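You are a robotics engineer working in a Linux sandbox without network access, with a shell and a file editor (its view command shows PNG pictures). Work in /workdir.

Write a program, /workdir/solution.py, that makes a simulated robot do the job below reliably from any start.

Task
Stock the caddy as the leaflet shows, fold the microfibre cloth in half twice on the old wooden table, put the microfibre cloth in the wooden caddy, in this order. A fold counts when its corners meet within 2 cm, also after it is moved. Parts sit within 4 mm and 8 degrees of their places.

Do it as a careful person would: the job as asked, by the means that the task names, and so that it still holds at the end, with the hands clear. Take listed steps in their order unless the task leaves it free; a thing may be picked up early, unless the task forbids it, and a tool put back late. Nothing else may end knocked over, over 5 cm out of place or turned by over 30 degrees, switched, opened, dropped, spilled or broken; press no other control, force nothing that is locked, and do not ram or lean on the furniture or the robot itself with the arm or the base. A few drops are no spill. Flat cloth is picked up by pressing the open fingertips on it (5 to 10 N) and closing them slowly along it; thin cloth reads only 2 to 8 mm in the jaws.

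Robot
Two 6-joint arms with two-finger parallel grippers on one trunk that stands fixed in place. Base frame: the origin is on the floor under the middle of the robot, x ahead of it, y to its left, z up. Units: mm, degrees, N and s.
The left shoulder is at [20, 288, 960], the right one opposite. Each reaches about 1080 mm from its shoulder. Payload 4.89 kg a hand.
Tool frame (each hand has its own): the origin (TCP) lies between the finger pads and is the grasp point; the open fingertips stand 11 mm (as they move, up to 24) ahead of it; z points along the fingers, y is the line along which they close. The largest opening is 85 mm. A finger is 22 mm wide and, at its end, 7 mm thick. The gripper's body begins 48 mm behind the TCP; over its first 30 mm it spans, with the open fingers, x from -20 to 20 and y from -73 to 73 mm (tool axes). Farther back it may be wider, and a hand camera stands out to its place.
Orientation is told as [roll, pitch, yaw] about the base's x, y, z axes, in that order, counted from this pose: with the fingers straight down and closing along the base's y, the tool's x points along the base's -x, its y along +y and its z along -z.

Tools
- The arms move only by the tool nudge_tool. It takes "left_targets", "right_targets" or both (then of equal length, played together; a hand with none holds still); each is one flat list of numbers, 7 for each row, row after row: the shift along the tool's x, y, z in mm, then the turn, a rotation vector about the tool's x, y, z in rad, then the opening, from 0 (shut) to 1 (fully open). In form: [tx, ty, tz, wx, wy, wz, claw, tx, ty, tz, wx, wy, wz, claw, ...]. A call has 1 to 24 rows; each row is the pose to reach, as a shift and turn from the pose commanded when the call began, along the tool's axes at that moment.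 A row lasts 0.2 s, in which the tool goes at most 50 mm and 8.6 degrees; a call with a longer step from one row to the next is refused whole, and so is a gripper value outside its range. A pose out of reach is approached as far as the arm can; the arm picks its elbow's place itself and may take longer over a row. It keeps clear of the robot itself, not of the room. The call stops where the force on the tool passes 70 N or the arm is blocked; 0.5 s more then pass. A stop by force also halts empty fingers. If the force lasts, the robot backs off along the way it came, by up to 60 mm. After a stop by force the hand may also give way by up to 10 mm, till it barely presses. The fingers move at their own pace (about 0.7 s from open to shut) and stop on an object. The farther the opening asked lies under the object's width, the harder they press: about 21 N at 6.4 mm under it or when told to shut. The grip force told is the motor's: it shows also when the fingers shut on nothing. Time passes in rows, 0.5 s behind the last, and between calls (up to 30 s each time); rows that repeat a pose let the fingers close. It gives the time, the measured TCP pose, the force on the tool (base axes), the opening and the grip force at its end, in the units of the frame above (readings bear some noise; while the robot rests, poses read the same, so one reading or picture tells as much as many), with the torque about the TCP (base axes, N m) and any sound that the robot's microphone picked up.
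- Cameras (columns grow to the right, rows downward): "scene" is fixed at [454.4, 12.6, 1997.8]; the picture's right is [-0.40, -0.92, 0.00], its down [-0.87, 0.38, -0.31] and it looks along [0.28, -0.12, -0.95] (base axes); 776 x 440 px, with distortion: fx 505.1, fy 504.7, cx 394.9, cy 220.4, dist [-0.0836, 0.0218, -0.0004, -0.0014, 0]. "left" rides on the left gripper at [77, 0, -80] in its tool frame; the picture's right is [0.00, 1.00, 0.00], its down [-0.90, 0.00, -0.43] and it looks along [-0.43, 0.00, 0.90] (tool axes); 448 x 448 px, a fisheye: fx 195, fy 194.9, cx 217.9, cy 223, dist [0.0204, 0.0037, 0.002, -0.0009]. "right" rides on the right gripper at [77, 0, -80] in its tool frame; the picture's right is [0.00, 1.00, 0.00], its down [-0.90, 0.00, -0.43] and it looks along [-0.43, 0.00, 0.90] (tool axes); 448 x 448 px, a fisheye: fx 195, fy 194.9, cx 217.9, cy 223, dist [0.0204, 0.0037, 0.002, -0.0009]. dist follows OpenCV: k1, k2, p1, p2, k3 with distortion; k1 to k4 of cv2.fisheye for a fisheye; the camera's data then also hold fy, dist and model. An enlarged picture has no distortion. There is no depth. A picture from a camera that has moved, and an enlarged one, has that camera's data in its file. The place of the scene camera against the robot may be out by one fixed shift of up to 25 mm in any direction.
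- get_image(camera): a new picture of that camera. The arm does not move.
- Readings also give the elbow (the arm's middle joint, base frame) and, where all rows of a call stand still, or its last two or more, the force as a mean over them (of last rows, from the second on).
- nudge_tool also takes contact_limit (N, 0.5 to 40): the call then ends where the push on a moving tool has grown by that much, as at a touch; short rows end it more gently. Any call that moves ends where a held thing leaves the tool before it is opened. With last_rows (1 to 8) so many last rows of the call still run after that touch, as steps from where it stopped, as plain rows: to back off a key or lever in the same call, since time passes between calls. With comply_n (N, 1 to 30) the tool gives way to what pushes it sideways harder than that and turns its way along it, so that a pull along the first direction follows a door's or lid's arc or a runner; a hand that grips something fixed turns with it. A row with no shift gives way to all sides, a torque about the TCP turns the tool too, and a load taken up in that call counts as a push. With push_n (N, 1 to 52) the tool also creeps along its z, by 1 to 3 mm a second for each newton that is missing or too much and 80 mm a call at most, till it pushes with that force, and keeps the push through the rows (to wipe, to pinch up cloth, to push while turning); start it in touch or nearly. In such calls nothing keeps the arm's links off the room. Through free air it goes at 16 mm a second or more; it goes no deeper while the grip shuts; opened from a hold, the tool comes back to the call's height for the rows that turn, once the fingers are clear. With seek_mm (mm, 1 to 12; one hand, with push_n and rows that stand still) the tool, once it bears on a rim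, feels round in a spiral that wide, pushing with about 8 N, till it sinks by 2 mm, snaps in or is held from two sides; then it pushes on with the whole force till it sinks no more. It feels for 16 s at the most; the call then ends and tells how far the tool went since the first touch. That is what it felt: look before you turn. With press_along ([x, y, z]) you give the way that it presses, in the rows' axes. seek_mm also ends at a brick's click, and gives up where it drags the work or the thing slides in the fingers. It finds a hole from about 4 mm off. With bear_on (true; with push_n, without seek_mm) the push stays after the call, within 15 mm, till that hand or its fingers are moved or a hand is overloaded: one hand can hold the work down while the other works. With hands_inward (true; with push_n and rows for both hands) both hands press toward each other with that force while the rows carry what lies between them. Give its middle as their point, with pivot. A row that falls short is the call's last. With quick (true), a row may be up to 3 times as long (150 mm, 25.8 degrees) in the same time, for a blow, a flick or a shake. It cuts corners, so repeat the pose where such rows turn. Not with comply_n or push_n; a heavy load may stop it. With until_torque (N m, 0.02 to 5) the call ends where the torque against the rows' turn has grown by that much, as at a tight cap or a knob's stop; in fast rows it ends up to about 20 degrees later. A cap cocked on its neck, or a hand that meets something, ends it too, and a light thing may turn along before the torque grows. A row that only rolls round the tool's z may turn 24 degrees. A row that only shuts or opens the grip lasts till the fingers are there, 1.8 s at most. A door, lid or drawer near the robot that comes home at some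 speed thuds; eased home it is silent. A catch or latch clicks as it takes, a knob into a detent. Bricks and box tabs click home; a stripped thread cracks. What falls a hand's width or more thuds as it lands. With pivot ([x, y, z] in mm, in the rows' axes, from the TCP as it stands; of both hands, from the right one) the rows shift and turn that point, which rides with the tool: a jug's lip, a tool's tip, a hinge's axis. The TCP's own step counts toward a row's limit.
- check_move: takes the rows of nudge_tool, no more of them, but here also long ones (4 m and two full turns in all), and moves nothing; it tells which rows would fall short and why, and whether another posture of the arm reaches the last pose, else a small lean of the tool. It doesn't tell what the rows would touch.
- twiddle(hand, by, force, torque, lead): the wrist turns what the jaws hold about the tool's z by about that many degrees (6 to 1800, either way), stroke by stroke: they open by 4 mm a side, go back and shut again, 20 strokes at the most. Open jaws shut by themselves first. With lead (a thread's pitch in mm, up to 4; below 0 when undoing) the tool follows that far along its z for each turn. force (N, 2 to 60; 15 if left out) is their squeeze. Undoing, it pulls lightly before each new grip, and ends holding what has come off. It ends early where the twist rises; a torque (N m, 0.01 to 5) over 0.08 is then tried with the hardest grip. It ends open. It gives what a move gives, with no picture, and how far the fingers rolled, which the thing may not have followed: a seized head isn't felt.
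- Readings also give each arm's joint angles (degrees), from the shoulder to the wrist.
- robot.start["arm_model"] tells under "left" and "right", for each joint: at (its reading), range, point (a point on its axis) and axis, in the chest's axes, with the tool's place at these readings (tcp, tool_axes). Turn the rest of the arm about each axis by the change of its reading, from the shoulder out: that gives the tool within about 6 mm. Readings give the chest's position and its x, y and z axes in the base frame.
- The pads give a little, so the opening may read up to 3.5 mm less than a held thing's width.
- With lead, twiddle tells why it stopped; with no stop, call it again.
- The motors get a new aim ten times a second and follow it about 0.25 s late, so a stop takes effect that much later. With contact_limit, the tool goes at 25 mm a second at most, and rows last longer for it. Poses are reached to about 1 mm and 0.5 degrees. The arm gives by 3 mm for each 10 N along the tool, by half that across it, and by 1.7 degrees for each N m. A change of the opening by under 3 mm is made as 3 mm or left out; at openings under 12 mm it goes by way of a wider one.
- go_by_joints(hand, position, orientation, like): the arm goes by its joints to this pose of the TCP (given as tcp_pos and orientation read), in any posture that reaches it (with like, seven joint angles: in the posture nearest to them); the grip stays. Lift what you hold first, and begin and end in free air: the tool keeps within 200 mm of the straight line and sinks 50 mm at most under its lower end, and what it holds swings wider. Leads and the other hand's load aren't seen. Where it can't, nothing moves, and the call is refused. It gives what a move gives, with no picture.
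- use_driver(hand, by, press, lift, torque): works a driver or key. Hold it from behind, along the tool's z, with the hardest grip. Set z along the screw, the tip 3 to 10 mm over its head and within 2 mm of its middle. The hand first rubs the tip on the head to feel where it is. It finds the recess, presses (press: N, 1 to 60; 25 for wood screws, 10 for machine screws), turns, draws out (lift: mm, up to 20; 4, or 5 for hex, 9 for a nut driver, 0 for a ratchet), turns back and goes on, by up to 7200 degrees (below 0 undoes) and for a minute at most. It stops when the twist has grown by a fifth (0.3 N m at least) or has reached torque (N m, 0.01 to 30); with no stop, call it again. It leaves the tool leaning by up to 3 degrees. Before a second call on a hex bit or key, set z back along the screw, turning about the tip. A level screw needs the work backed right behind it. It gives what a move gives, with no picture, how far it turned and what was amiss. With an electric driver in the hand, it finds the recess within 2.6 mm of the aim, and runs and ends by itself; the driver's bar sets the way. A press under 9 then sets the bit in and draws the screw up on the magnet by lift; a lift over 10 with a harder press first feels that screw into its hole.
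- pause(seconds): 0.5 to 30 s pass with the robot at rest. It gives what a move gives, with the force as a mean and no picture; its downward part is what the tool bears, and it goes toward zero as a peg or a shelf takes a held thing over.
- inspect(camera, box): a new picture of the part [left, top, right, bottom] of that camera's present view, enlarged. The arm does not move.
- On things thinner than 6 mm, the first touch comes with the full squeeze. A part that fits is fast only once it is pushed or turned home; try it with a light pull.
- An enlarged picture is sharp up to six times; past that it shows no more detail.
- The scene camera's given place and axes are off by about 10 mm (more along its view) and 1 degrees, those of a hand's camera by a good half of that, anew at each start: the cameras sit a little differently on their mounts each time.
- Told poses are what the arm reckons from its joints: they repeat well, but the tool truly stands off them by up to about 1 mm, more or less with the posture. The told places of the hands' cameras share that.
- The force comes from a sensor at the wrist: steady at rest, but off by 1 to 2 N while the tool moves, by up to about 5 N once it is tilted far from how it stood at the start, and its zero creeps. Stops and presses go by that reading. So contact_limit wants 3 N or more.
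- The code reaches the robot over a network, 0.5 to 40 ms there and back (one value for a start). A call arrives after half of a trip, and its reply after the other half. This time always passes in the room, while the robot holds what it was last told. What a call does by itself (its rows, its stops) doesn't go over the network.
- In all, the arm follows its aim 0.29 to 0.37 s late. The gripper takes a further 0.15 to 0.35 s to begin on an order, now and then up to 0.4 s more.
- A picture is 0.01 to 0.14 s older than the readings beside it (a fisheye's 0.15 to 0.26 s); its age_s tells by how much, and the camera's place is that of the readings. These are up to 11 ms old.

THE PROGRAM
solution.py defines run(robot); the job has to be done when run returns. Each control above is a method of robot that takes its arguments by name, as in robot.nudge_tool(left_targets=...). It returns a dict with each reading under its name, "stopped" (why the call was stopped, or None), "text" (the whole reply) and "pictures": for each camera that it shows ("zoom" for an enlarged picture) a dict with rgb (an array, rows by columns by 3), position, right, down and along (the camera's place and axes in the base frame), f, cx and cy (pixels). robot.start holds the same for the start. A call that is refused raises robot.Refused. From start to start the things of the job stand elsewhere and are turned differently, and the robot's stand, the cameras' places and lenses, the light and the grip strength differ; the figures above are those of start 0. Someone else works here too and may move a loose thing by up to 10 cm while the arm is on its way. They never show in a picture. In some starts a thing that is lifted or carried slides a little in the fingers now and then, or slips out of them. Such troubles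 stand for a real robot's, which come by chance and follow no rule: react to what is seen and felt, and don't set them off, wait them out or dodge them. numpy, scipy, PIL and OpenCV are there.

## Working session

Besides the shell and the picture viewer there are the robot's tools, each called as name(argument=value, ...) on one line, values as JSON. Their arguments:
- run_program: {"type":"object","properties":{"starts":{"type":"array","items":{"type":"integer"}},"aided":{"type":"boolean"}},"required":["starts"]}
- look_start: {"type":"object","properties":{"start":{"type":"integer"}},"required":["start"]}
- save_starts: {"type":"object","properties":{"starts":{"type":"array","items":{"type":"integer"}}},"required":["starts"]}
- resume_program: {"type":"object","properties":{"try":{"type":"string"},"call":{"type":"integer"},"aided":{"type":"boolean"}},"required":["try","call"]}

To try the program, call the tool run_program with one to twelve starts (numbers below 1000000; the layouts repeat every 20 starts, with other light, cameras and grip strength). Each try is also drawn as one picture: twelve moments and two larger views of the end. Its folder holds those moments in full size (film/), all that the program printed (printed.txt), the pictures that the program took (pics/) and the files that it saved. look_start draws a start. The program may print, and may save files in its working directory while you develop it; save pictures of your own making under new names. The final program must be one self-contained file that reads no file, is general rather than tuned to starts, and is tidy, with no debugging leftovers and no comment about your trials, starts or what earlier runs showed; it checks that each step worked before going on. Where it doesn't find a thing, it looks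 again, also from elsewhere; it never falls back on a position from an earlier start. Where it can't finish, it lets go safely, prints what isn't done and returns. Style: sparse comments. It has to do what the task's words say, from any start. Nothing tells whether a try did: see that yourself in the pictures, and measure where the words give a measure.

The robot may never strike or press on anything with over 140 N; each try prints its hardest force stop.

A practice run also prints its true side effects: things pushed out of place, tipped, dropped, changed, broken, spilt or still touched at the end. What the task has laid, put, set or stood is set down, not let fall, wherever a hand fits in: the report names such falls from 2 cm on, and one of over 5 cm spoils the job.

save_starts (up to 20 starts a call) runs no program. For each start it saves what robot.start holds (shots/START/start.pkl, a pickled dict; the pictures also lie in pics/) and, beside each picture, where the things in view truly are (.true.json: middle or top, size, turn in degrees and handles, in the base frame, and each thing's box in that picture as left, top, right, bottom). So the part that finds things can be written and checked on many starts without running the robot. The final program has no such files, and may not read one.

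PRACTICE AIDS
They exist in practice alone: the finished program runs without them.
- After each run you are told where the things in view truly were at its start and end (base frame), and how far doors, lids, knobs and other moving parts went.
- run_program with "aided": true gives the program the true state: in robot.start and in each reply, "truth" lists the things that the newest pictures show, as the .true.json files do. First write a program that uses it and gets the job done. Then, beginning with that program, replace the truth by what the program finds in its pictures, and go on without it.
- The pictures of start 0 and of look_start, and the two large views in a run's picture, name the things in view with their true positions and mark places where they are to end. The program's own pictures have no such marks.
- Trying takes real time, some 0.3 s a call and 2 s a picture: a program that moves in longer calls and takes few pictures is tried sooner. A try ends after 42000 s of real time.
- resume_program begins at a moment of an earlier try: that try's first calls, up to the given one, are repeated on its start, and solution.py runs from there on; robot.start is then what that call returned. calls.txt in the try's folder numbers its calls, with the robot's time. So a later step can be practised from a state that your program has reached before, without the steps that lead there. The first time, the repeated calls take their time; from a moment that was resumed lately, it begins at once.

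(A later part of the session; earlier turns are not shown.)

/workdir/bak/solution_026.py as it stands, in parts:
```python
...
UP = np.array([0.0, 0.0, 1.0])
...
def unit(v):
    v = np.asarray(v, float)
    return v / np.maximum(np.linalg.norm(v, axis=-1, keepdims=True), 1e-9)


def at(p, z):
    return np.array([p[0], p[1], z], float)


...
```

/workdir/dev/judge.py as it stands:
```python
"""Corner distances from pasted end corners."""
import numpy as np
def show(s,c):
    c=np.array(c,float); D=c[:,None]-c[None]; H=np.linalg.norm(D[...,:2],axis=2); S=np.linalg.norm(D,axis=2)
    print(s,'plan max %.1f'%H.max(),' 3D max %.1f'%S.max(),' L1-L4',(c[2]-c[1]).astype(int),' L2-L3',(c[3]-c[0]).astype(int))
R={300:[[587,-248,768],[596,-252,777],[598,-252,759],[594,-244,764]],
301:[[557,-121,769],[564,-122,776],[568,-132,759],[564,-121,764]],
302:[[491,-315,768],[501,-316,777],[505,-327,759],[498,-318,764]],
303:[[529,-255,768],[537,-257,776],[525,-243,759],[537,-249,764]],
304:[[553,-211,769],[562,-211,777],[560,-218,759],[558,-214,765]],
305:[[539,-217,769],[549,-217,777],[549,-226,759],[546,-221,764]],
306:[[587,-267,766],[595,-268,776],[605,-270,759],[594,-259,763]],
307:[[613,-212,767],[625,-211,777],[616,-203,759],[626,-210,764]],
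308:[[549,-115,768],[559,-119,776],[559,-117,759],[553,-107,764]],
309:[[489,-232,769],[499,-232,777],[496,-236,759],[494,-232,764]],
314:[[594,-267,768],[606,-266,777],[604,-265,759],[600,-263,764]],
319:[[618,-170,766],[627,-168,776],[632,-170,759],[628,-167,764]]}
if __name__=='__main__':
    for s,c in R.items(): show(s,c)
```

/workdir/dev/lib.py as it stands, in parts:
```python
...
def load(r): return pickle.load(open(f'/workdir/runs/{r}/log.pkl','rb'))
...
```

View /workdir/runs/026_start303/film.png

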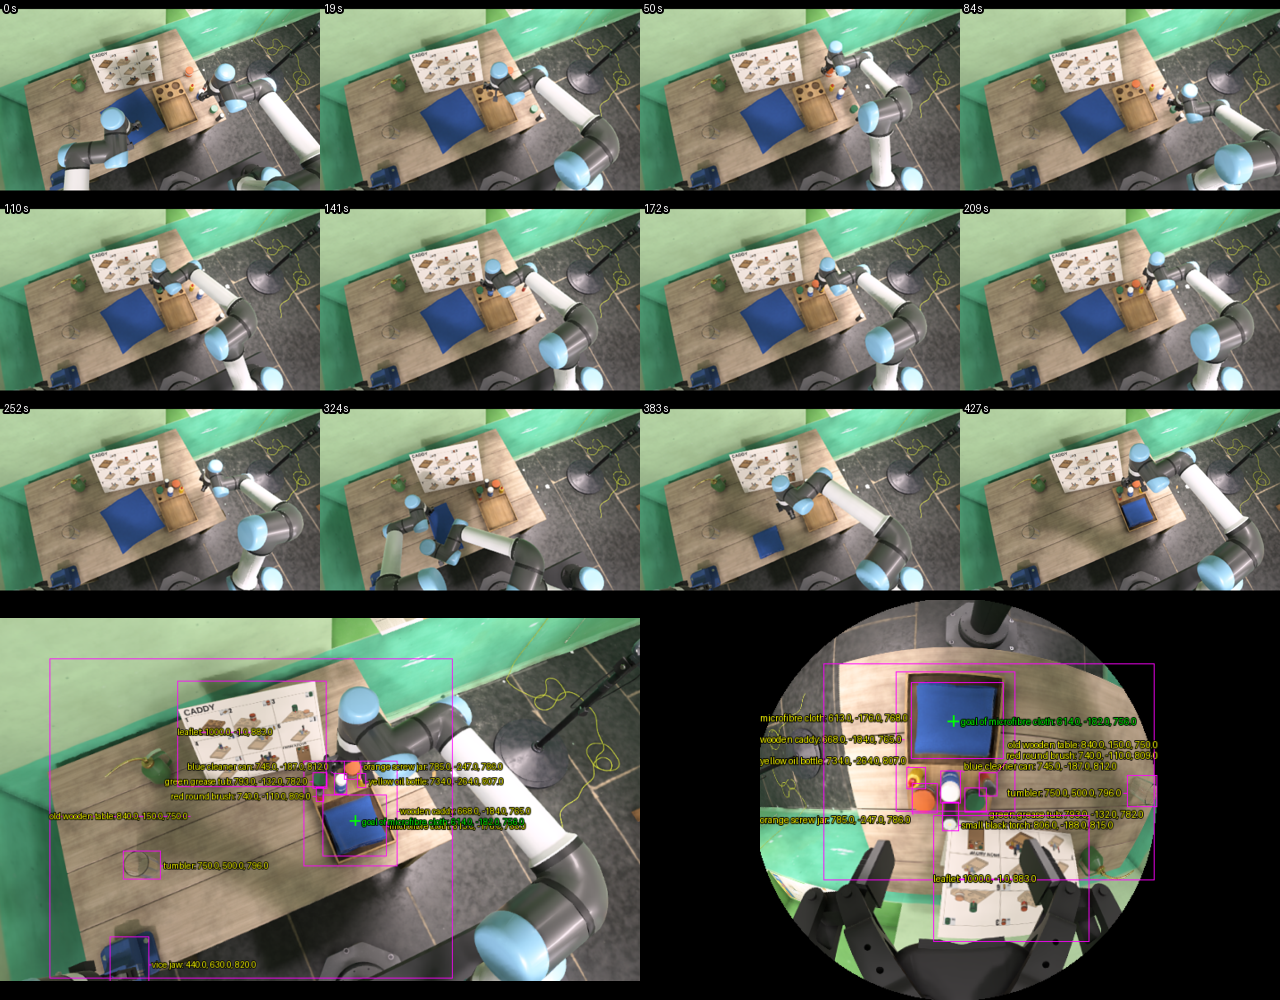

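```bash
cd /workdir
cat > dev/t_stage.py <<'EOF'
"""True corners at each stage (fold 1, fold 2, stowed), with the pinch offsets."""
import os,glob; os.environ['PARTS']='head geo see items scene'
exec(open('/workdir/dev/lib.py').read())
def cl(e):
    t=[t for t in e['truth'] or [] if 'cloth' in t['name']]
    return np.array(t[0]['own_corners']) if t else None
f=lambda v:'%3d,%3d'%tuple(v[:2])
for r in sys.argv[1:]:
  for d in sorted(glob.glob(f'/workdir/runs/{r}_start*')):
    try: L,T=load(d.split('/')[-1])
    except Exception: continue
    I=[i for i,e in enumerate(L) if e['left'][0][2]<812 and 35<e['w']<60 and cl(e) is not None]
    if len(I)<2: continue
    out=[d.split('start')[1]]
    e=L[I[0]]; c=cl(e); nl,nr,fr,fl=c; u=unit(at(fr+fl-nr-nl,0)); v=np.cross(UP,u); M=c.mean(0)
    a,b=(e['left'][0]-M)@v,(e['p']-M)@v
    out+=['d %.1f r %4.1f'%(-(a+b)/2,np.degrees((a-b)/250))]
    e=L[I[1]]; c=cl(e); out+=['-> far(L1-L2)',f(c[2]-c[3]),'near(L4-L3)',f(c[1]-c[0])]
    M=c.mean(0); u=unit(at(c[2]+c[3]-c[0]-c[1],0)); v=np.cross(UP,u)
    a,b=(e['left'][0]-M)@u,(e['p']-M)@u
    out+=['| d %4.1f r %4.1f lat %.0f'%(-(a+b)/2,np.degrees((b-a)/120),(e['p']-M)@v)]
    for e in (L[I[1]+1],L[-1]):
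        c=cl(e); out+=['|| 14',f(c[2]-c[1]),'23',f(c[3]-c[0]),'34',f(c[0]-c[1])]
    print(*out)
EOF
python dev/t_stage.py 021 022 023; cat dev/e12.py dev/opt.py dev/e13.py
```

```text
100 d 6.2 r  0.4 -> far(L1-L2)   5, -1 near(L4-L3)   5,  6 | d  2.0 r  0.1 lat 16 || 14   8, -6 23   7,  4 34  -7, -3 || 14   2, -7 23   6,  2 34 -10, -1
102 d 4.2 r  0.3 -> far(L1-L2)   4, -3 near(L4-L3)   6,  2 | d  2.8 r -1.1 lat 18 || 14   5,  2 23   5,  8 34  -8,  2 || 14  -3,  5 23   2, 10 34  -9,  2
103 d 6.7 r  0.5 -> far(L1-L2)   9,  7 near(L4-L3)  10,  2 | d  2.7 r  0.2 lat 19 || 14   5, -4 23   8,  1 34 -10,  1 || 14 -20, 10 23   7,  0 34 -10,  2
108 d 7.0 r -0.0 -> far(L1-L2)   8, 10 near(L4-L3)   9,  6 | d  3.9 r  1.1 lat 17 || 14   4,  0 23   8,  0 34  -9, -4 || 14 -17, 20 23   9,  1 34 -11, -1
112 d 6.5 r  0.5 -> far(L1-L2)   5,  2 near(L4-L3)   6,  7 | d  1.8 r  0.3 lat 16 || 14   7, -4 23   7,  5 34  -8, -4 || 14  -3, -8 23   5,  0 34  -9, -5
115 d 8.4 r  0.1 -> far(L1-L2)  10, 14 near(L4-L3)  10,  4 | d  5.9 r -0.1 lat 16 || 14  -4,  5 23   5,  1 34 -11, -3 || 14 -28, 19 23   5, -1 34 -15, -1
117 d 6.5 r  0.5 -> far(L1-L2)   8,  5 near(L4-L3)   8,  5 | d  1.6 r  0.2 lat 18 || 14   6, -1 23   9,  7 34 -10, -3 || 14  -2, -1 23   8,  4 34 -12, -2
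118 d 7.1 r  0.2 -> far(L1-L2)   9, 10 near(L4-L3)  10,  4 | d  1.7 r  0.6 lat 19 || 14   6, -2 23   9,  0 34  -9, -2 || 14 -21, 13 23  10, -1 34 -12, -2
120 d 5.6 r  0.4 -> far(L1-L2)   7,  2 near(L4-L3)   6,  5 | d  2.6 r -0.2 lat 15 || 14   7, -4 23   6,  4 34  -8, -1 || 14 -27, 10 23   4, -2 34 -13,  4
122 d 4.3 r  0.5 -> far(L1-L2)   6, -1 near(L4-L3)   6,  2 | d  4.5 r -0.1 lat 17 || 14   5, -4 23   4,  3 34  -8,  1 || 14 -27, -2 23   4, -8 34 -14,  3
123 d 3.1 r  0.0 -> far(L1-L2)   8, -1 near(L4-L3)   9, -3 | d  3.3 r -0.6 lat 18 || 14  -3,  9 23   5,  7 34 -10,  6 || 14 -29, 19 23   3,  6 34 -11,  9
124 d 2.8 r  0.7 -> far(L1-L2)   3, -6 near(L4-L3)   5, -1 | d  0.9 r -1.4 lat 18 || 14   5,  8 23   5, 17 34  -9,  3 || 14 -25, 29 23   3, 16 34 -12,  8
125 d 4.3 r  0.4 -> far(L1-L2)   4, -3 near(L4-L3)   5,  1 | d  3.7 r -1.1 lat 17 || 14   4, -1 23   5,  5 34  -9,  3 || 14 -55, 30 23   9, -7 34  -8,  5
126 d 4.4 r  0.3 -> far(L1-L2)  10,  3 near(L4-L3)   9,  0 | d  4.8 r -0.9 lat 18 || 14  -2,  2 23   5,  3 34 -10,  3 || 14 -80, 46 23   5, -5 34 -15,  6
129 d 6.5 r  0.7 -> far(L1-L2)   7,  1 near(L4-L3)   8,  3 | d  2.2 r -0.5 lat 15 || 14   7, -3 23   7,  5 34  -8,  0 || 14 -20, 12 23   5,  6 34 -12,  5
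130 d 5.9 r  0.6 -> far(L1-L2)   6, -1 near(L4-L3)   6,  5 | d  1.9 r -0.3 lat 16 || 14   7,  0 23   6,  9 34  -8, -2 || 14 -29, 11 23  16, -3 34 -15,  4
131 d 6.2 r  0.3 -> far(L1-L2)   7,  4 near(L4-L3)   8,  2 | d  3.1 r  0.0 lat 17 || 14   6, -4 23   6,  3 34  -8,  0 || 14 -17,  3 23   6, -5 34 -12,  4
132 d 4.4 r  0.1 -> far(L1-L2)   8, -1 near(L4-L3)   9,  0 | d  3.1 r -0.7 lat 18 || 14   3,  8 23   6, 13 34 -11,  4 || 14  -5,  8 23  13,  5 34 -11,  7
133 d 5.1 r  0.1 -> far(L1-L2)   8,  1 near(L4-L3)   7,  0 | d  2.1 r -0.2 lat 17 || 14   6,  1 23   9,  5 34  -9,  2 || 14 -46, 26 23  16, -2 34 -19, 10
135 d 5.5 r  0.5 -> far(L1-L2)   6, -2 near(L4-L3)   7,  4 | d  3.4 r -0.7 lat 15 || 14   5, -3 23   4,  7 34  -9, -1 || 14 -26, 17 23   4,  6 34 -17,  5
201 d 6.6 r  0.4 -> far(L1-L2)   8,  8 near(L4-L3)   8,  6 | d  5.7 r  1.2 lat 17 || 14  -1, -2 23   5, -2 34 -10, -4 || 14 -16,  6 23   4, -1 34 -15, -2
204 d 7.8 r  0.3 -> far(L1-L2)  10, 12 near(L4-L3)  10,  5 | d  9.3 r  0.1 lat 15 || 14 -12,  1 23   7, -4 34 -20, -1 || 14 -12, -1 23   6, -5 34 -18, -2
206 d 4.5 r  0.4 -> far(L1-L2)   4, -4 near(L4-L3)   5,  1 | d  4.1 r -0.7 lat 17 || 14   5, -3 23   6,  2 34  -8,  6 || 14   6, -3 23   5,  5 34  -8,  4
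207 d 3.8 r  0.1 -> far(L1-L2)   7, -1 near(L4-L3)   8, -2 | d  4.8 r -0.2 lat 18 || 14   2,  0 23   6,  3 34  -9,  5 || 14   2, -1 23   7,  3 34 -10,  4
208 d 4.2 r  0.4 -> far(L1-L2)   5, -3 near(L4-L3)   6,  0 | d  4.2 r -0.3 lat 18 || 14   6, -3 23   7,  3 34  -9,  4 || 14   8, -2 23   6,  5 34  -8,  4
209 d 5.7 r  0.2 -> far(L1-L2)   9,  3 near(L4-L3)   9,  1 | d  3.7 r  0.3 lat 18 || 14   4, -2 23   8,  2 34  -9,  2 || 14   2,  0 23   9,  1 34 -10,  3
210 d 6.1 r  0.4 -> far(L1-L2)   7,  3 near(L4-L3)   7,  5 | d  5.6 r  0.6 lat 16 || 14  -4, 10 23   3, 12 34 -10, -2 || 14  -3, 10 23   5, 10 34 -11,  0
211 d 6.9 r  0.1 -> far(L1-L2)   8,  7 near(L4-L3)   9,  5 | d  5.3 r  0.9 lat 17 || 14  -2,  6 23   5,  6 34  -9, -3 || 14   0,  4 23   8,  3 34 -10, -2
213 d 5.0 r  0.3 -> far(L1-L2)   6, -1 near(L4-L3)   7,  1 | d  5.0 r -0.1 lat 17 || 14   4, -3 23   6,  3 34  -9,  2 || 14   0,  1 23   3,  6 34  -8,  2
214 d 5.4 r  0.4 -> far(L1-L2)   8,  0 near(L4-L3)   9, -1 | d  3.8 r -0.4 lat 18 || 14   2, -1 23   6,  1 34  -9,  4 || 14   3, -3 23   7,  1 34  -9,  2
216 d 4.6 r  0.6 -> far(L1-L2)   2, -5 near(L4-L3)   3,  3 | d  2.9 r -0.3 lat 18 || 14   8, -2 23   5,  8 34  -6,  0 || 14   6, -2 23   6,  9 34  -6, -1
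219 d 5.2 r  0.6 -> far(L1-L2)   4, -1 near(L4-L3)   5,  7 | d  2.8 r  0.4 lat 14 || 14   7, -6 23   6,  5 34  -8, -2 || 14   6, -7 23   6,  4 34  -8, -2
TUNE={}
_run=run; _B=Bench
class Bench(_B):
    def __init__(s,b): super().__init__(b); BENCH.append(s)
BENCH=[]
if not STOCK: Stocker.stock=lambda s,k:None; Stocker.check=lambda s:None
def run(robot):
    t0=time.process_time()
    try: _run(Spy(robot)); print(corners())
    except Exception: say(traceback.format_exc()); print(traceback.format_exc()[-300:])
    say('cpu',time.process_time()-t0)
    dump(fix=BENCH[0].body.fix,pose=BENCH[0].caddy.pose,tune=TUNE)
STOCK=True
TUNE=dict(d1=3.7,r1=0.5,d2=5,r2=-0.4,d3=22,r4=1.5,s=-12)
VAR=[(.6,3,0,0),(.6,3,0,1),(.6,3,12,1),(.5,3,14,1),(.6,3,12,0),(.42,3,20,1)]
ORDER={(730,-178):0,(631,-246):1,(668,-184):2,(690,-135):3,(678,-143):4,(722,-184):5,(632,-157):6,(647,-142):7,(634,-137):8,(648,-145):9,(654,-130):10,(641,-94):11}
def own(body):
    for cam in ('right','left','scene'):
        t=[t for t in body.robot.get_image(camera=cam)['truth'] if 'cloth' in t['name']]
        if t: return np.array(t[0]['own_corners'])[[2,3,0,1]]
def rel(c,k): return ' '.join('%d,%d'%tuple(q[k]) for q in c-c[1])
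def mx(c): return int(np.linalg.norm((c[:,None]-c[None])[...,:2],axis=2).max())
def spine(f,cloth,v):
    body=f.body; op,gap,tilt,anchor=v; w=85*op
    _,nr,fr,fl=cloth.corners; yaw=heading(fl-fr)-90
    S=turn(yaw)@turn(tilt,[0,1,0]); d=S[:,0]
    near=at((fl+fr)/2+turn(yaw)@[gap-w*np.cos(np.radians(tilt)),0,0],TABLE+25)
    p=near+d*w/2+tips(w)*S[:,2]
    poses={h:(p+S@o,S@tool(t)) for h,(o,t) in ABREAST.items()}
    for h in ('right','left'):
        q,R=poses[h]; body.go({h:(*leaned(h,at(q,960)+OUTWARD[h],R),op)})
    body.go({h:leaned(h,at(q,880),R) for h,(q,R) in poses.items()},{h:(q+30*UP,R) for h,(q,R) in poses.items()})
    body.go(poses,step=12); f.grips=ABREAST
    claws=[op]*3+list(np.linspace(op,0,12))+[0]*5
    st=body.play({h:[(body.pos(h)-anchor*d*(w-max(85*c,13))/2,body.rot(h),c) for c in claws] for h in HANDS},push_n=7)
    for _ in range(3):
        if st: st=body.still({h:list(np.arange(min(map(body.width,HANDS))/85,0,-op/11))+[0]*5 for h in HANDS},push_n=7)
    return p,yaw
def run(robot):
    robot=Spy(robot); bench=Bench(Body(robot)); body=bench.body
    try:
        bench.survey(); f=Folder(bench); f.bring_to(2)
        k=min(ORDER.items(),key=lambda i:apart(i[0],bench.caddy.top))[1]
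        cloth=f.seen[0]; c0=own(body)
        for j in range(4):
            i=(k+j*(1+4*(k//6)))%6
            p,yaw=spine(f,cloth,VAR[i]); w=[round(body.width(h)) for h in HANDS]; c1=own(body)
            x,y=bench.edge,p[1]
            f.carry([(p[0]-60,y,945,yaw),(x-24,y,945,0)],20); c2=own(body)
            f.carry([(x-24,y,850,0),(x+31,y,805,0),(x+71,y,797,0),(x+201,y,792,0)],18); f.near-=[60,0,0]
            f.let_go(); cloth,_=f.find(); c3=own(body)
            say('TRIAL',i,j,k,w,'drawn',(c1-c0)[:,0].astype(int),'hang',(c2[1,2]-c2[:,2]).astype(int),'|',rel(c0,slice(2)),'>',rel(c3,slice(2)),'max',mx(c0),mx(c3)); c0=c3
    except Exception: say(traceback.format_exc()); print(traceback.format_exc()[-200:])
    dump(fix=body.fix,pose=bench.caddy.pose)
```

```bash
cd /workdir && for d in runs/022_start* runs/023_start*; do echo "$(basename $d) $(grep ' pinch ' $d/notes.txt | sed 's/.*pinch//' | tr -d '\n' | sed -E 's/([0-9]+\.[0-9])[0-9]+/\1/g')"; done; grep -h TRIAL runs/022_start*/notes.txt | cut -c10-150 | sort | head -60
```

```text
022_start120  (7.6, 20.4, 777.8) (8.0, 19.2, 777.9) (8.0, 41.2, 781.0) (8.4, 41.5, 780.2)
022_start122  (4.5, 29.4, 777.6) (7.6, 20.7, 778.0) (8.7, 29.3, 780.5) (8.7, 28.8, 781.2)
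022_start123  (4.0, 40.5, 776.0) (4.4, 29.0, 777.0) (8.8, 40.6, 780.1) (8.4, 36.2, 780.8)
022_start124  (4.1, 36.8, 776.9) (4.3, 37.0, 778.1) (8.4, 33.2, 781.1) (8.4, 37.2, 780.1)
022_start125  (4.5, 27.6, 777.4) (7.3, 25.5, 777.7) (11.2, 22.8, 780.8) (8.8, 27.8, 781.0)
022_start126  (7.6, 15.8, 778.6) (4.9, 32.4, 777.3) (9.2, 32.6, 781.6) (8.9, 30.6, 780.4)
022_start129  (6.4, 28.1, 777.7) (5.2, 29.0, 777.4) (8.8, 32.8, 781.6) (8.0, 43.4, 779.9)
022_start130  (7.6, 17.4, 777.2) (8.2, 18.5, 777.7) (11.9, 13.3, 780.8) (9.6, 21.0, 780.2)
022_start131  (6.9, 23.2, 777.3) (7.6, 21.8, 777.8) (8.2, 40.7, 780.9) (8.2, 43.4, 780.3)
022_start132  (6.8, 17.2, 777.1) (7.2, 16.7, 777.2) (8.5, 35.5, 781.2) (7.9, 38.6, 780.1)
022_start133  (7.7, 19.3, 777.2) (7.7, 21.5, 777.6) (8.3, 39.5, 781.2) (8.3, 39.8, 780.2)
022_start135  (6.7, 16.4, 777.3) (8.0, 19.8, 777.3) (9.0, 32.7, 780.4) (9.0, 32.5, 780.2)
023_start201  (8.4, 14.8, 777.2) (8.4, 18.2, 777.2) (8.8, 31.7, 780.7) (9.2, 28.2, 780.8) (12.4, 30.4, 782.9) (10.4, 29.7, 782.5)
023_start204  (8.0, 19.1, 777.6) (8.4, 19.2, 776.3) (9.9, 27.7, 780.3) (8.7, 28.3, 780.5) (16.0, 27.9, 784.2) (14.4, 25.3, 780.3)
023_start206  (4.1, 43.9, 776.9) (7.7, 19.4, 777.2) (9.5, 37.1, 780.5) (8.0, 43.9, 780.1) (13.6, 43.9, 782.1) (11.6, 43.1, 782.3)
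023_start207  (4.5, 43.6, 777.8) (7.2, 20.5, 777.9) (9.1, 43.5, 780.5) (8.8, 25.2, 780.8)
023_start208  (4.4, 41.7, 777.1) (7.6, 21.2, 776.7) (10.0, 39.0, 781.0) (8.0, 40.7, 779.3) (14.4, 38.2, 782.3) (11.2, 41.3, 781.5)
023_start209  (7.7, 20.2, 777.2) (4.8, 31.8, 777.4) (9.9, 30.2, 780.7) (8.8, 25.9, 780.4) (14.3, 31.8, 782.1) (12.1, 31.1, 782.3)
023_start210  (8.4, 11.4, 777.2) (8.8, 14.5, 777.9) (10.1, 24.1, 779.8) (9.1, 24.3, 781.4) (16.4, 22.7, 781.8) (12.9, 22.9, 782.2)
023_start211  (7.7, 20.7, 777.2) (7.9, 19.6, 777.1) (9.9, 20.2, 780.5) (9.9, 18.7, 780.3) (16.7, 20.7, 782.3) (14.1, 20.2, 781.8)
023_start213  (6.3, 18.6, 778.0) (6.7, 25.6, 777.7) (10.4, 34.1, 780.9) (8.9, 27.8, 781.1) (15.2, 33.2, 782.9) (14.4, 31.5, 781.8)
023_start214  (5.5, 24.8, 777.2) (6.5, 27.5, 777.2) (9.2, 35.4, 780.7) (8.4, 34.6, 780.3)
023_start216  (4.4, 24.0, 777.4) (7.5, 22.1, 777.3) (9.1, 23.7, 781.1) (9.1, 22.9, 780.1) (14.3, 29.6, 782.8) (12.5, 31.1, 781.9)
023_start219  (8.0, 12.4, 777.2) (8.4, 17.5, 778.1) (8.8, 25.6, 780.5) (9.2, 26.9, 780.6)
 TRIAL 0 0 0 [13, 11] drawn [18 19 22 25] hang [  0   0  -4 -22] | 9,-7 0,0 -6,-4 2,-3 > 4,-5 0,0 -2,-3 7,-4 max 15 9
 TRIAL 0 0 6 [13, 10] drawn [19 19 22 25] hang [ -7   0  -2 -20] | 8,-8 0,0 -7,-5 1,-5 > 6,-9 0,0 -5,-5 5,-7 max 15 11
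 TRIAL 0 1 5 [14, 11] drawn [17 17 19 23] hang [ 41   0  -2 -24] | -16,1 0,0 -7,7 2,5 > -38,21 0,0 -3,5 9,1 max 18 51
 TRIAL 0 1 7 [16, 14] drawn [18 18 19 21] hang [ 23   0   9 -11] | -21,5 0,0 -11,-4 -2,-4 > -21,5 0,0 -12,-1 -3,-3 max 21 21
 TRIAL 0 2 4 [14, 14] drawn [16 17 17 20] hang [ 29   0   3 -17] | -20,7 0,0 -3,-6 7,-11 > -25,8 0,0 -6,0 6,-5 max 32 33
 TRIAL 0 2 8 [13, 12] drawn [17 18 19 20] hang [ 19   0   4 -15] | -11,4 0,0 -5,-3 6,-6 > -12,6 0,0 -5,1 6,-3 max 19 20
 TRIAL 0 3 3 [13, 12] drawn [18 19 21 23] hang [ 20   0   3 -17] | -13,4 0,0 -5,-17 7,-24 > -16,5 0,0 -3,-16 9,-24 max 34 38
 TRIAL 0 3 9 [14, 12] drawn [16 17 20 21] hang [11  0  9 -9] | 8,-12 0,0 -13,-6 -3,-11 > -7,-4 0,0 -13,-5 -2,-12 max 21 13
 TRIAL 1 0 1 [13, 12] drawn [4 4 5 6] hang [  0   0   2 -12] | 9,-8 0,0 -4,-3 4,-4 > -2,-7 0,0 -5,3 4,3 max 13 11
 TRIAL 1 0 7 [14, 13] drawn [2 3 3 5] hang [ 29   0   7 -12] | 9,-7 0,0 -6,-9 2,-7 > -21,5 0,0 -11,-4 -2,-4 max 15 21
 TRIAL 1 1 0 [11, 11] drawn [3 3 3 6] hang [  5   0  -2 -21] | 4,-5 0,0 -2,-3 7,-4 > 2,-6 0,0 -3,2 8,1 max 9 11
 TRIAL 1 1 8 [12, 11] drawn [3 3 3 6] hang [ 17   0   3 -17] | -7,0 0,0 -4,-6 3,-6 > -11,4 0,0 -5,-3 6,-6 max 11 19
 TRIAL 1 2 5 [14, 13] drawn [2 3 3 7] hang [ 56   0  -3 -31] | -38,21 0,0 -3,5 9,1 > -57,34 0,0 -2,4 14,-3 max 51 80
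 TRIAL 1 2 9 [14, 12] drawn [4 4 5 7] hang [ -8   0   7 -11] | 12,-14 0,0 -10,-10 -1,-16 > 8,-12 0,0 -13,-6 -3,-11 max 22 21
 TRIAL 1 3 10 [11, 11] drawn [3 3 5 6] hang [ 50   0  12 -17] | -21,8 0,0 -14,-2 5,-11 > -43,18 0,0 -16,2 3,-8 max 32 52
 TRIAL 1 3 4 [13, 14] drawn [2 1 3 6] hang [ 63   0   5 -17] | -25,8 0,0 -6,0 6,-5 > -56,32 0,0 -9,7 -1,2 max 33 64
 TRIAL 2 0 2 [15, 11] drawn [-1 -1 -1  1] hang [ -1   0  -2 -19] | 2,-4 0,0 -5,-7 5,-13 > 2,-9 0,0 -3,-10 8,-16 max 13 17
 TRIAL 2 0 8 [12, 10] drawn [1 1 2 3] hang [  4   0   2 -13] | 8,-7 0,0 -6,-3 2,-3 > -7,0 0,0 -4,-6 3,-6 max 14 11
 TRIAL 2 1 1 [16, 15] drawn [-2 -1 -1  1] hang [  5   0   3 -14] | -2,-7 0,0 -5,3 4,3 > 0,-8 0,0 -5,6 5,6 max 11 14
 TRIAL 2 1 9 [16, 12] drawn [1 1 1 4] hang [-12   0   6 -10] | 11,-13 0,0 -9,-10 -1,-13 > 12,-14 0,0 -10,-10 -1,-16 max 20 22
 TRIAL 2 2 0 [14, 11] drawn [-1  0  1  3] hang [  6   0  -1 -24] | 2,-6 0,0 -3,2 8,1 > 0,-6 0,0 -3,2 10,0 max 11 13
 TRIAL 2 2 10 [13, 10] drawn [1 1 1 4] hang [ 27   0  11 -16] | -10,-1 0,0 -12,-4 2,-10 > -21,8 0,0 -14,-2 5,-11 max 15 32
 TRIAL 2 3 11 [16, 12] drawn [-1 -1 -1  1] hang [ 19   0   2 -18] | -14,6 0,0 -4,-6 8,-11 > -13,6 0,0 -4,-6 13,-11 max 27 31
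 TRIAL 2 3 5 [16, 12] drawn [-1 -1  1  2] hang [ 71   0  -2 -26] | -57,34 0,0 -2,4 14,-3 > -70,45 0,0 -5,5 10,-1 max 80 92
 TRIAL 3 0 3 [14, 10] drawn [0 1 1 2] hang [ 11   0   3 -12] | 9,-12 0,0 -5,-17 4,-20 > -8,-1 0,0 -7,-16 0,-21 max 20 21
 TRIAL 3 0 9 [13, 11] drawn [1 1 1 3] hang [ -7   0   4 -13] | 8,-9 0,0 -6,-13 5,-17 > 11,-13 0,0 -9,-10 -1,-13 max 17 20
 TRIAL 3 1 10 [11, 10] drawn [0 0 0 3] hang [ 16   0   8 -11] | 1,-5 0,0 -11,-5 0,-9 > -10,-1 0,0 -12,-4 2,-10 max 12 15
 TRIAL 3 1 2 [14, 10] drawn [0 0 1 2] hang [  8   0  -1 -20] | 2,-9 0,0 -3,-10 8,-16 > -10,-1 0,0 -2,-8 8,-15 max 17 22
 TRIAL 3 2 1 [15, 13] drawn [-3 -3 -2  1] hang [ 12   0   1 -17] | 0,-8 0,0 -5,6 5,6 > -10,-1 0,0 -3,6 8,3 max 14 18
 TRIAL 3 2 11 [12, 12] drawn [-2 -3 -2  0] hang [ 18   0  -1 -22] | 0,-5 0,0 -2,-8 11,-10 > -14,6 0,0 -4,-6 8,-11 max 14 27
 TRIAL 3 3 0 [11, 10] drawn [1 0 1 3] hang [ 23   0   2 -18] | 0,-6 0,0 -3,2 10,0 > -18,8 0,0 -4,2 9,-2 max 13 28
 TRIAL 3 3 6 [11, 10] drawn [2 1 2 4] hang [  6   0   4 -16] | 1,-5 0,0 -4,-6 8,-10 > -13,1 0,0 -5,-6 7,-11 max 12 23
 TRIAL 4 0 10 [12, 11] drawn [17 17 18 20] hang [  2   0   7 -10] | 6,-6 0,0 -9,-5 0,-7 > 1,-5 0,0 -11,-5 0,-9 max 15 12
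 TRIAL 4 0 4 [16, 16] drawn [14 14 15 18] hang [ -3   0   2 -15] | 8,-9 0,0 -5,-5 4,-8 > 6,-9 0,0 -6,-5 5,-9 max 13 12
 TRIAL 4 1 11 [16, 14] drawn [15 16 16 19] hang [  3   0  -3 -21] | 3,-9 0,0 0,-9 9,-10 > 0,-5 0,0 -2,-8 11,-10 max 13 14
 TRIAL 4 1 3 [15, 11] drawn [16 15 17 22] hang [ 10   0   2 -15] | -8,-1 0,0 -7,-16 0,-21 > -8,-1 0,0 -6,-16 6,-22 max 21 25
 TRIAL 4 2 2 [14, 12] drawn [17 17 18 21] hang [ 15   0   1 -15] | -10,-1 0,0 -2,-8 8,-15 > -11,-2 0,0 -4,-6 9,-13 max 22 22
 TRIAL 4 2 6 [13, 10] drawn [15 15 16 17] hang [  4   0   0 -20] | 3,-7 0,0 -2,-7 10,-11 > 1,-5 0,0 -4,-6 8,-10 max 14 12
 TRIAL 4 3 1 [16, 15] drawn [16 15 16 18] hang [ 19   0   1 -19] | -10,-1 0,0 -3,6 8,3 > -17,3 0,0 -4,8 10,5 max 18 27
 TRIAL 4 3 7 [16, 14] drawn [14 15 15 19] hang [34  0 15 -5] | -28,9 0,0 -14,1 -5,-1 > -30,10 0,0 -16,3 -1,-1 max 29 31
 TRIAL 5 0 11 [12, 12] drawn [-3 -2 -3  0] hang [ -3   0  -4 -22] | 10,-9 0,0 -4,-7 5,-6 > 3,-9 0,0 0,-9 9,-10 max 14 13
 TRIAL 5 0 5 [10, 9] drawn [-2 -2 -1  1] hang [ 23   0   3 -17] | 3,-4 0,0 -5,-3 5,-6 > -16,1 0,0 -7,7 2,5 max 10 18
 TRIAL 5 1 4 [12, 9] drawn [-3 -3 -1  0] hang [ 25   0  -1 -20] | 6,-9 0,0 -6,-5 5,-9 > -20,7 0,0 -3,-6 7,-11 max 12 32
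 TRIAL 5 1 6 [12, 9] drawn [-1 -1  0  2] hang [  0   0  -3 -22] | 6,-9 0,0 -5,-5 5,-7 > 3,-7 0,0 -2,-7 10,-11 max 11 14
 TRIAL 5 2 3 [11, 10] drawn [-2 -2 -1  0] hang [ 20   0   3 -16] | -8,-1 0,0 -6,-16 6,-22 > -13,4 0,0 -5,-17 7,-24 max 25 34
 TRIAL 5 2 7 [13, 12] drawn [-1 -2 -2  1] hang [ 34   0   9 -12] | -21,5 0,0 -12,-1 -3,-3 > -28,9 0,0 -14,1 -5,-1 max 21 29
 TRIAL 5 3 2 [11, 10] drawn [ 0 -1  0  2] hang [ 24   0  -2 -23] | -11,-2 0,0 -4,-6 9,-13 > -21,4 0,0 -3,-6 8,-15 max 22 34
 TRIAL 5 3 8 [11, 12] drawn [-3 -2 -2 -1] hang [ 16   0   2 -17] | -12,6 0,0 -5,1 6,-3 > -11,4 0,0 -6,5 6,1 max 20 17
```

```bash
cd /workdir && tail -42 runs/026_start303/calls.txt | cut -c1-200; ls runs/026_start303/pics | tail -30
```

```text
151 339.3 s nudge_tool
152 342.5 s nudge_tool
153 344.6 s nudge_tool
154 346.7 s nudge_tool
155 346.8 s get_image
156 352.3 s nudge_tool
157 354.8 s nudge_tool
158 357.9 s nudge_tool
159 359.8 s nudge_tool
160 361.5 s nudge_tool
161 363.2 s nudge_tool
162 365.3 s nudge_tool
163 368.6 s nudge_tool
164 370.5 s nudge_tool
165 372.0 s nudge_tool
166 375.1 s nudge_tool
167 378.5 s nudge_tool
168 378.5 s get_image
169 382.8 s nudge_tool
170 386.1 s nudge_tool
171 388.0 s nudge_tool
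172 390.1 s nudge_tool
173 390.1 s get_image
174 397.0 s nudge_tool
175 399.5 s nudge_tool
176 401.0 s nudge_tool
177 404.7 s nudge_tool
178 404.7 s get_image
179 406.6 s nudge_tool
180 408.1 s nudge_tool
181 408.1 s get_image
182 410.9 s nudge_tool
183 410.9 s get_image
184 412.8 s nudge_tool
185 414.3 s nudge_tool
186 414.3 s get_image
187 416.8 s nudge_tool
188 418.5 s nudge_tool
189 420.0 s nudge_tool
190 423.4 s nudge_tool
191 426.9 s nudge_tool
192 426.9 s get_image
148_right.json
148_right.png
149_zoom.json
149_zoom.png
156_right.json
156_right.png
158_right.json
158_right.png
160_right.json
160_right.png
166_right.json
166_right.png
179_right.json
179_right.png
185_right.json
185_right.png
199_right.json
199_right.png
205_right.json
205_right.png
211_right.json
211_right.png
214_right.json
214_right.png
216_right.json
216_right.png
219_right.json
219_right.png
226_right.json
226_right.png
```

```bash
cd /workdir && cat > /tmp/v.py <<'EOF'
import cv2,glob,numpy as np
rows=[]
for s in (303,307,300,308):
    F=sorted(glob.glob(f'runs/026_start{s}/pics/*_right.png'))[-7:-2]
    F=[F[1],F[2],F[3],F[4]]
    ims=[]
    for f in F:
        im=cv2.imread(f)[120:330,113:323]
        im=(255*(im/255.)**0.6).astype('u1')
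        ims.append(cv2.resize(im,(400,400),interpolation=cv2.INTER_CUBIC))
    rows.append(np.hstack(ims))
cv2.imwrite('pics/m.png',np.vstack(rows))
EOF
python /tmp/v.py
```

```text
(no output)
```

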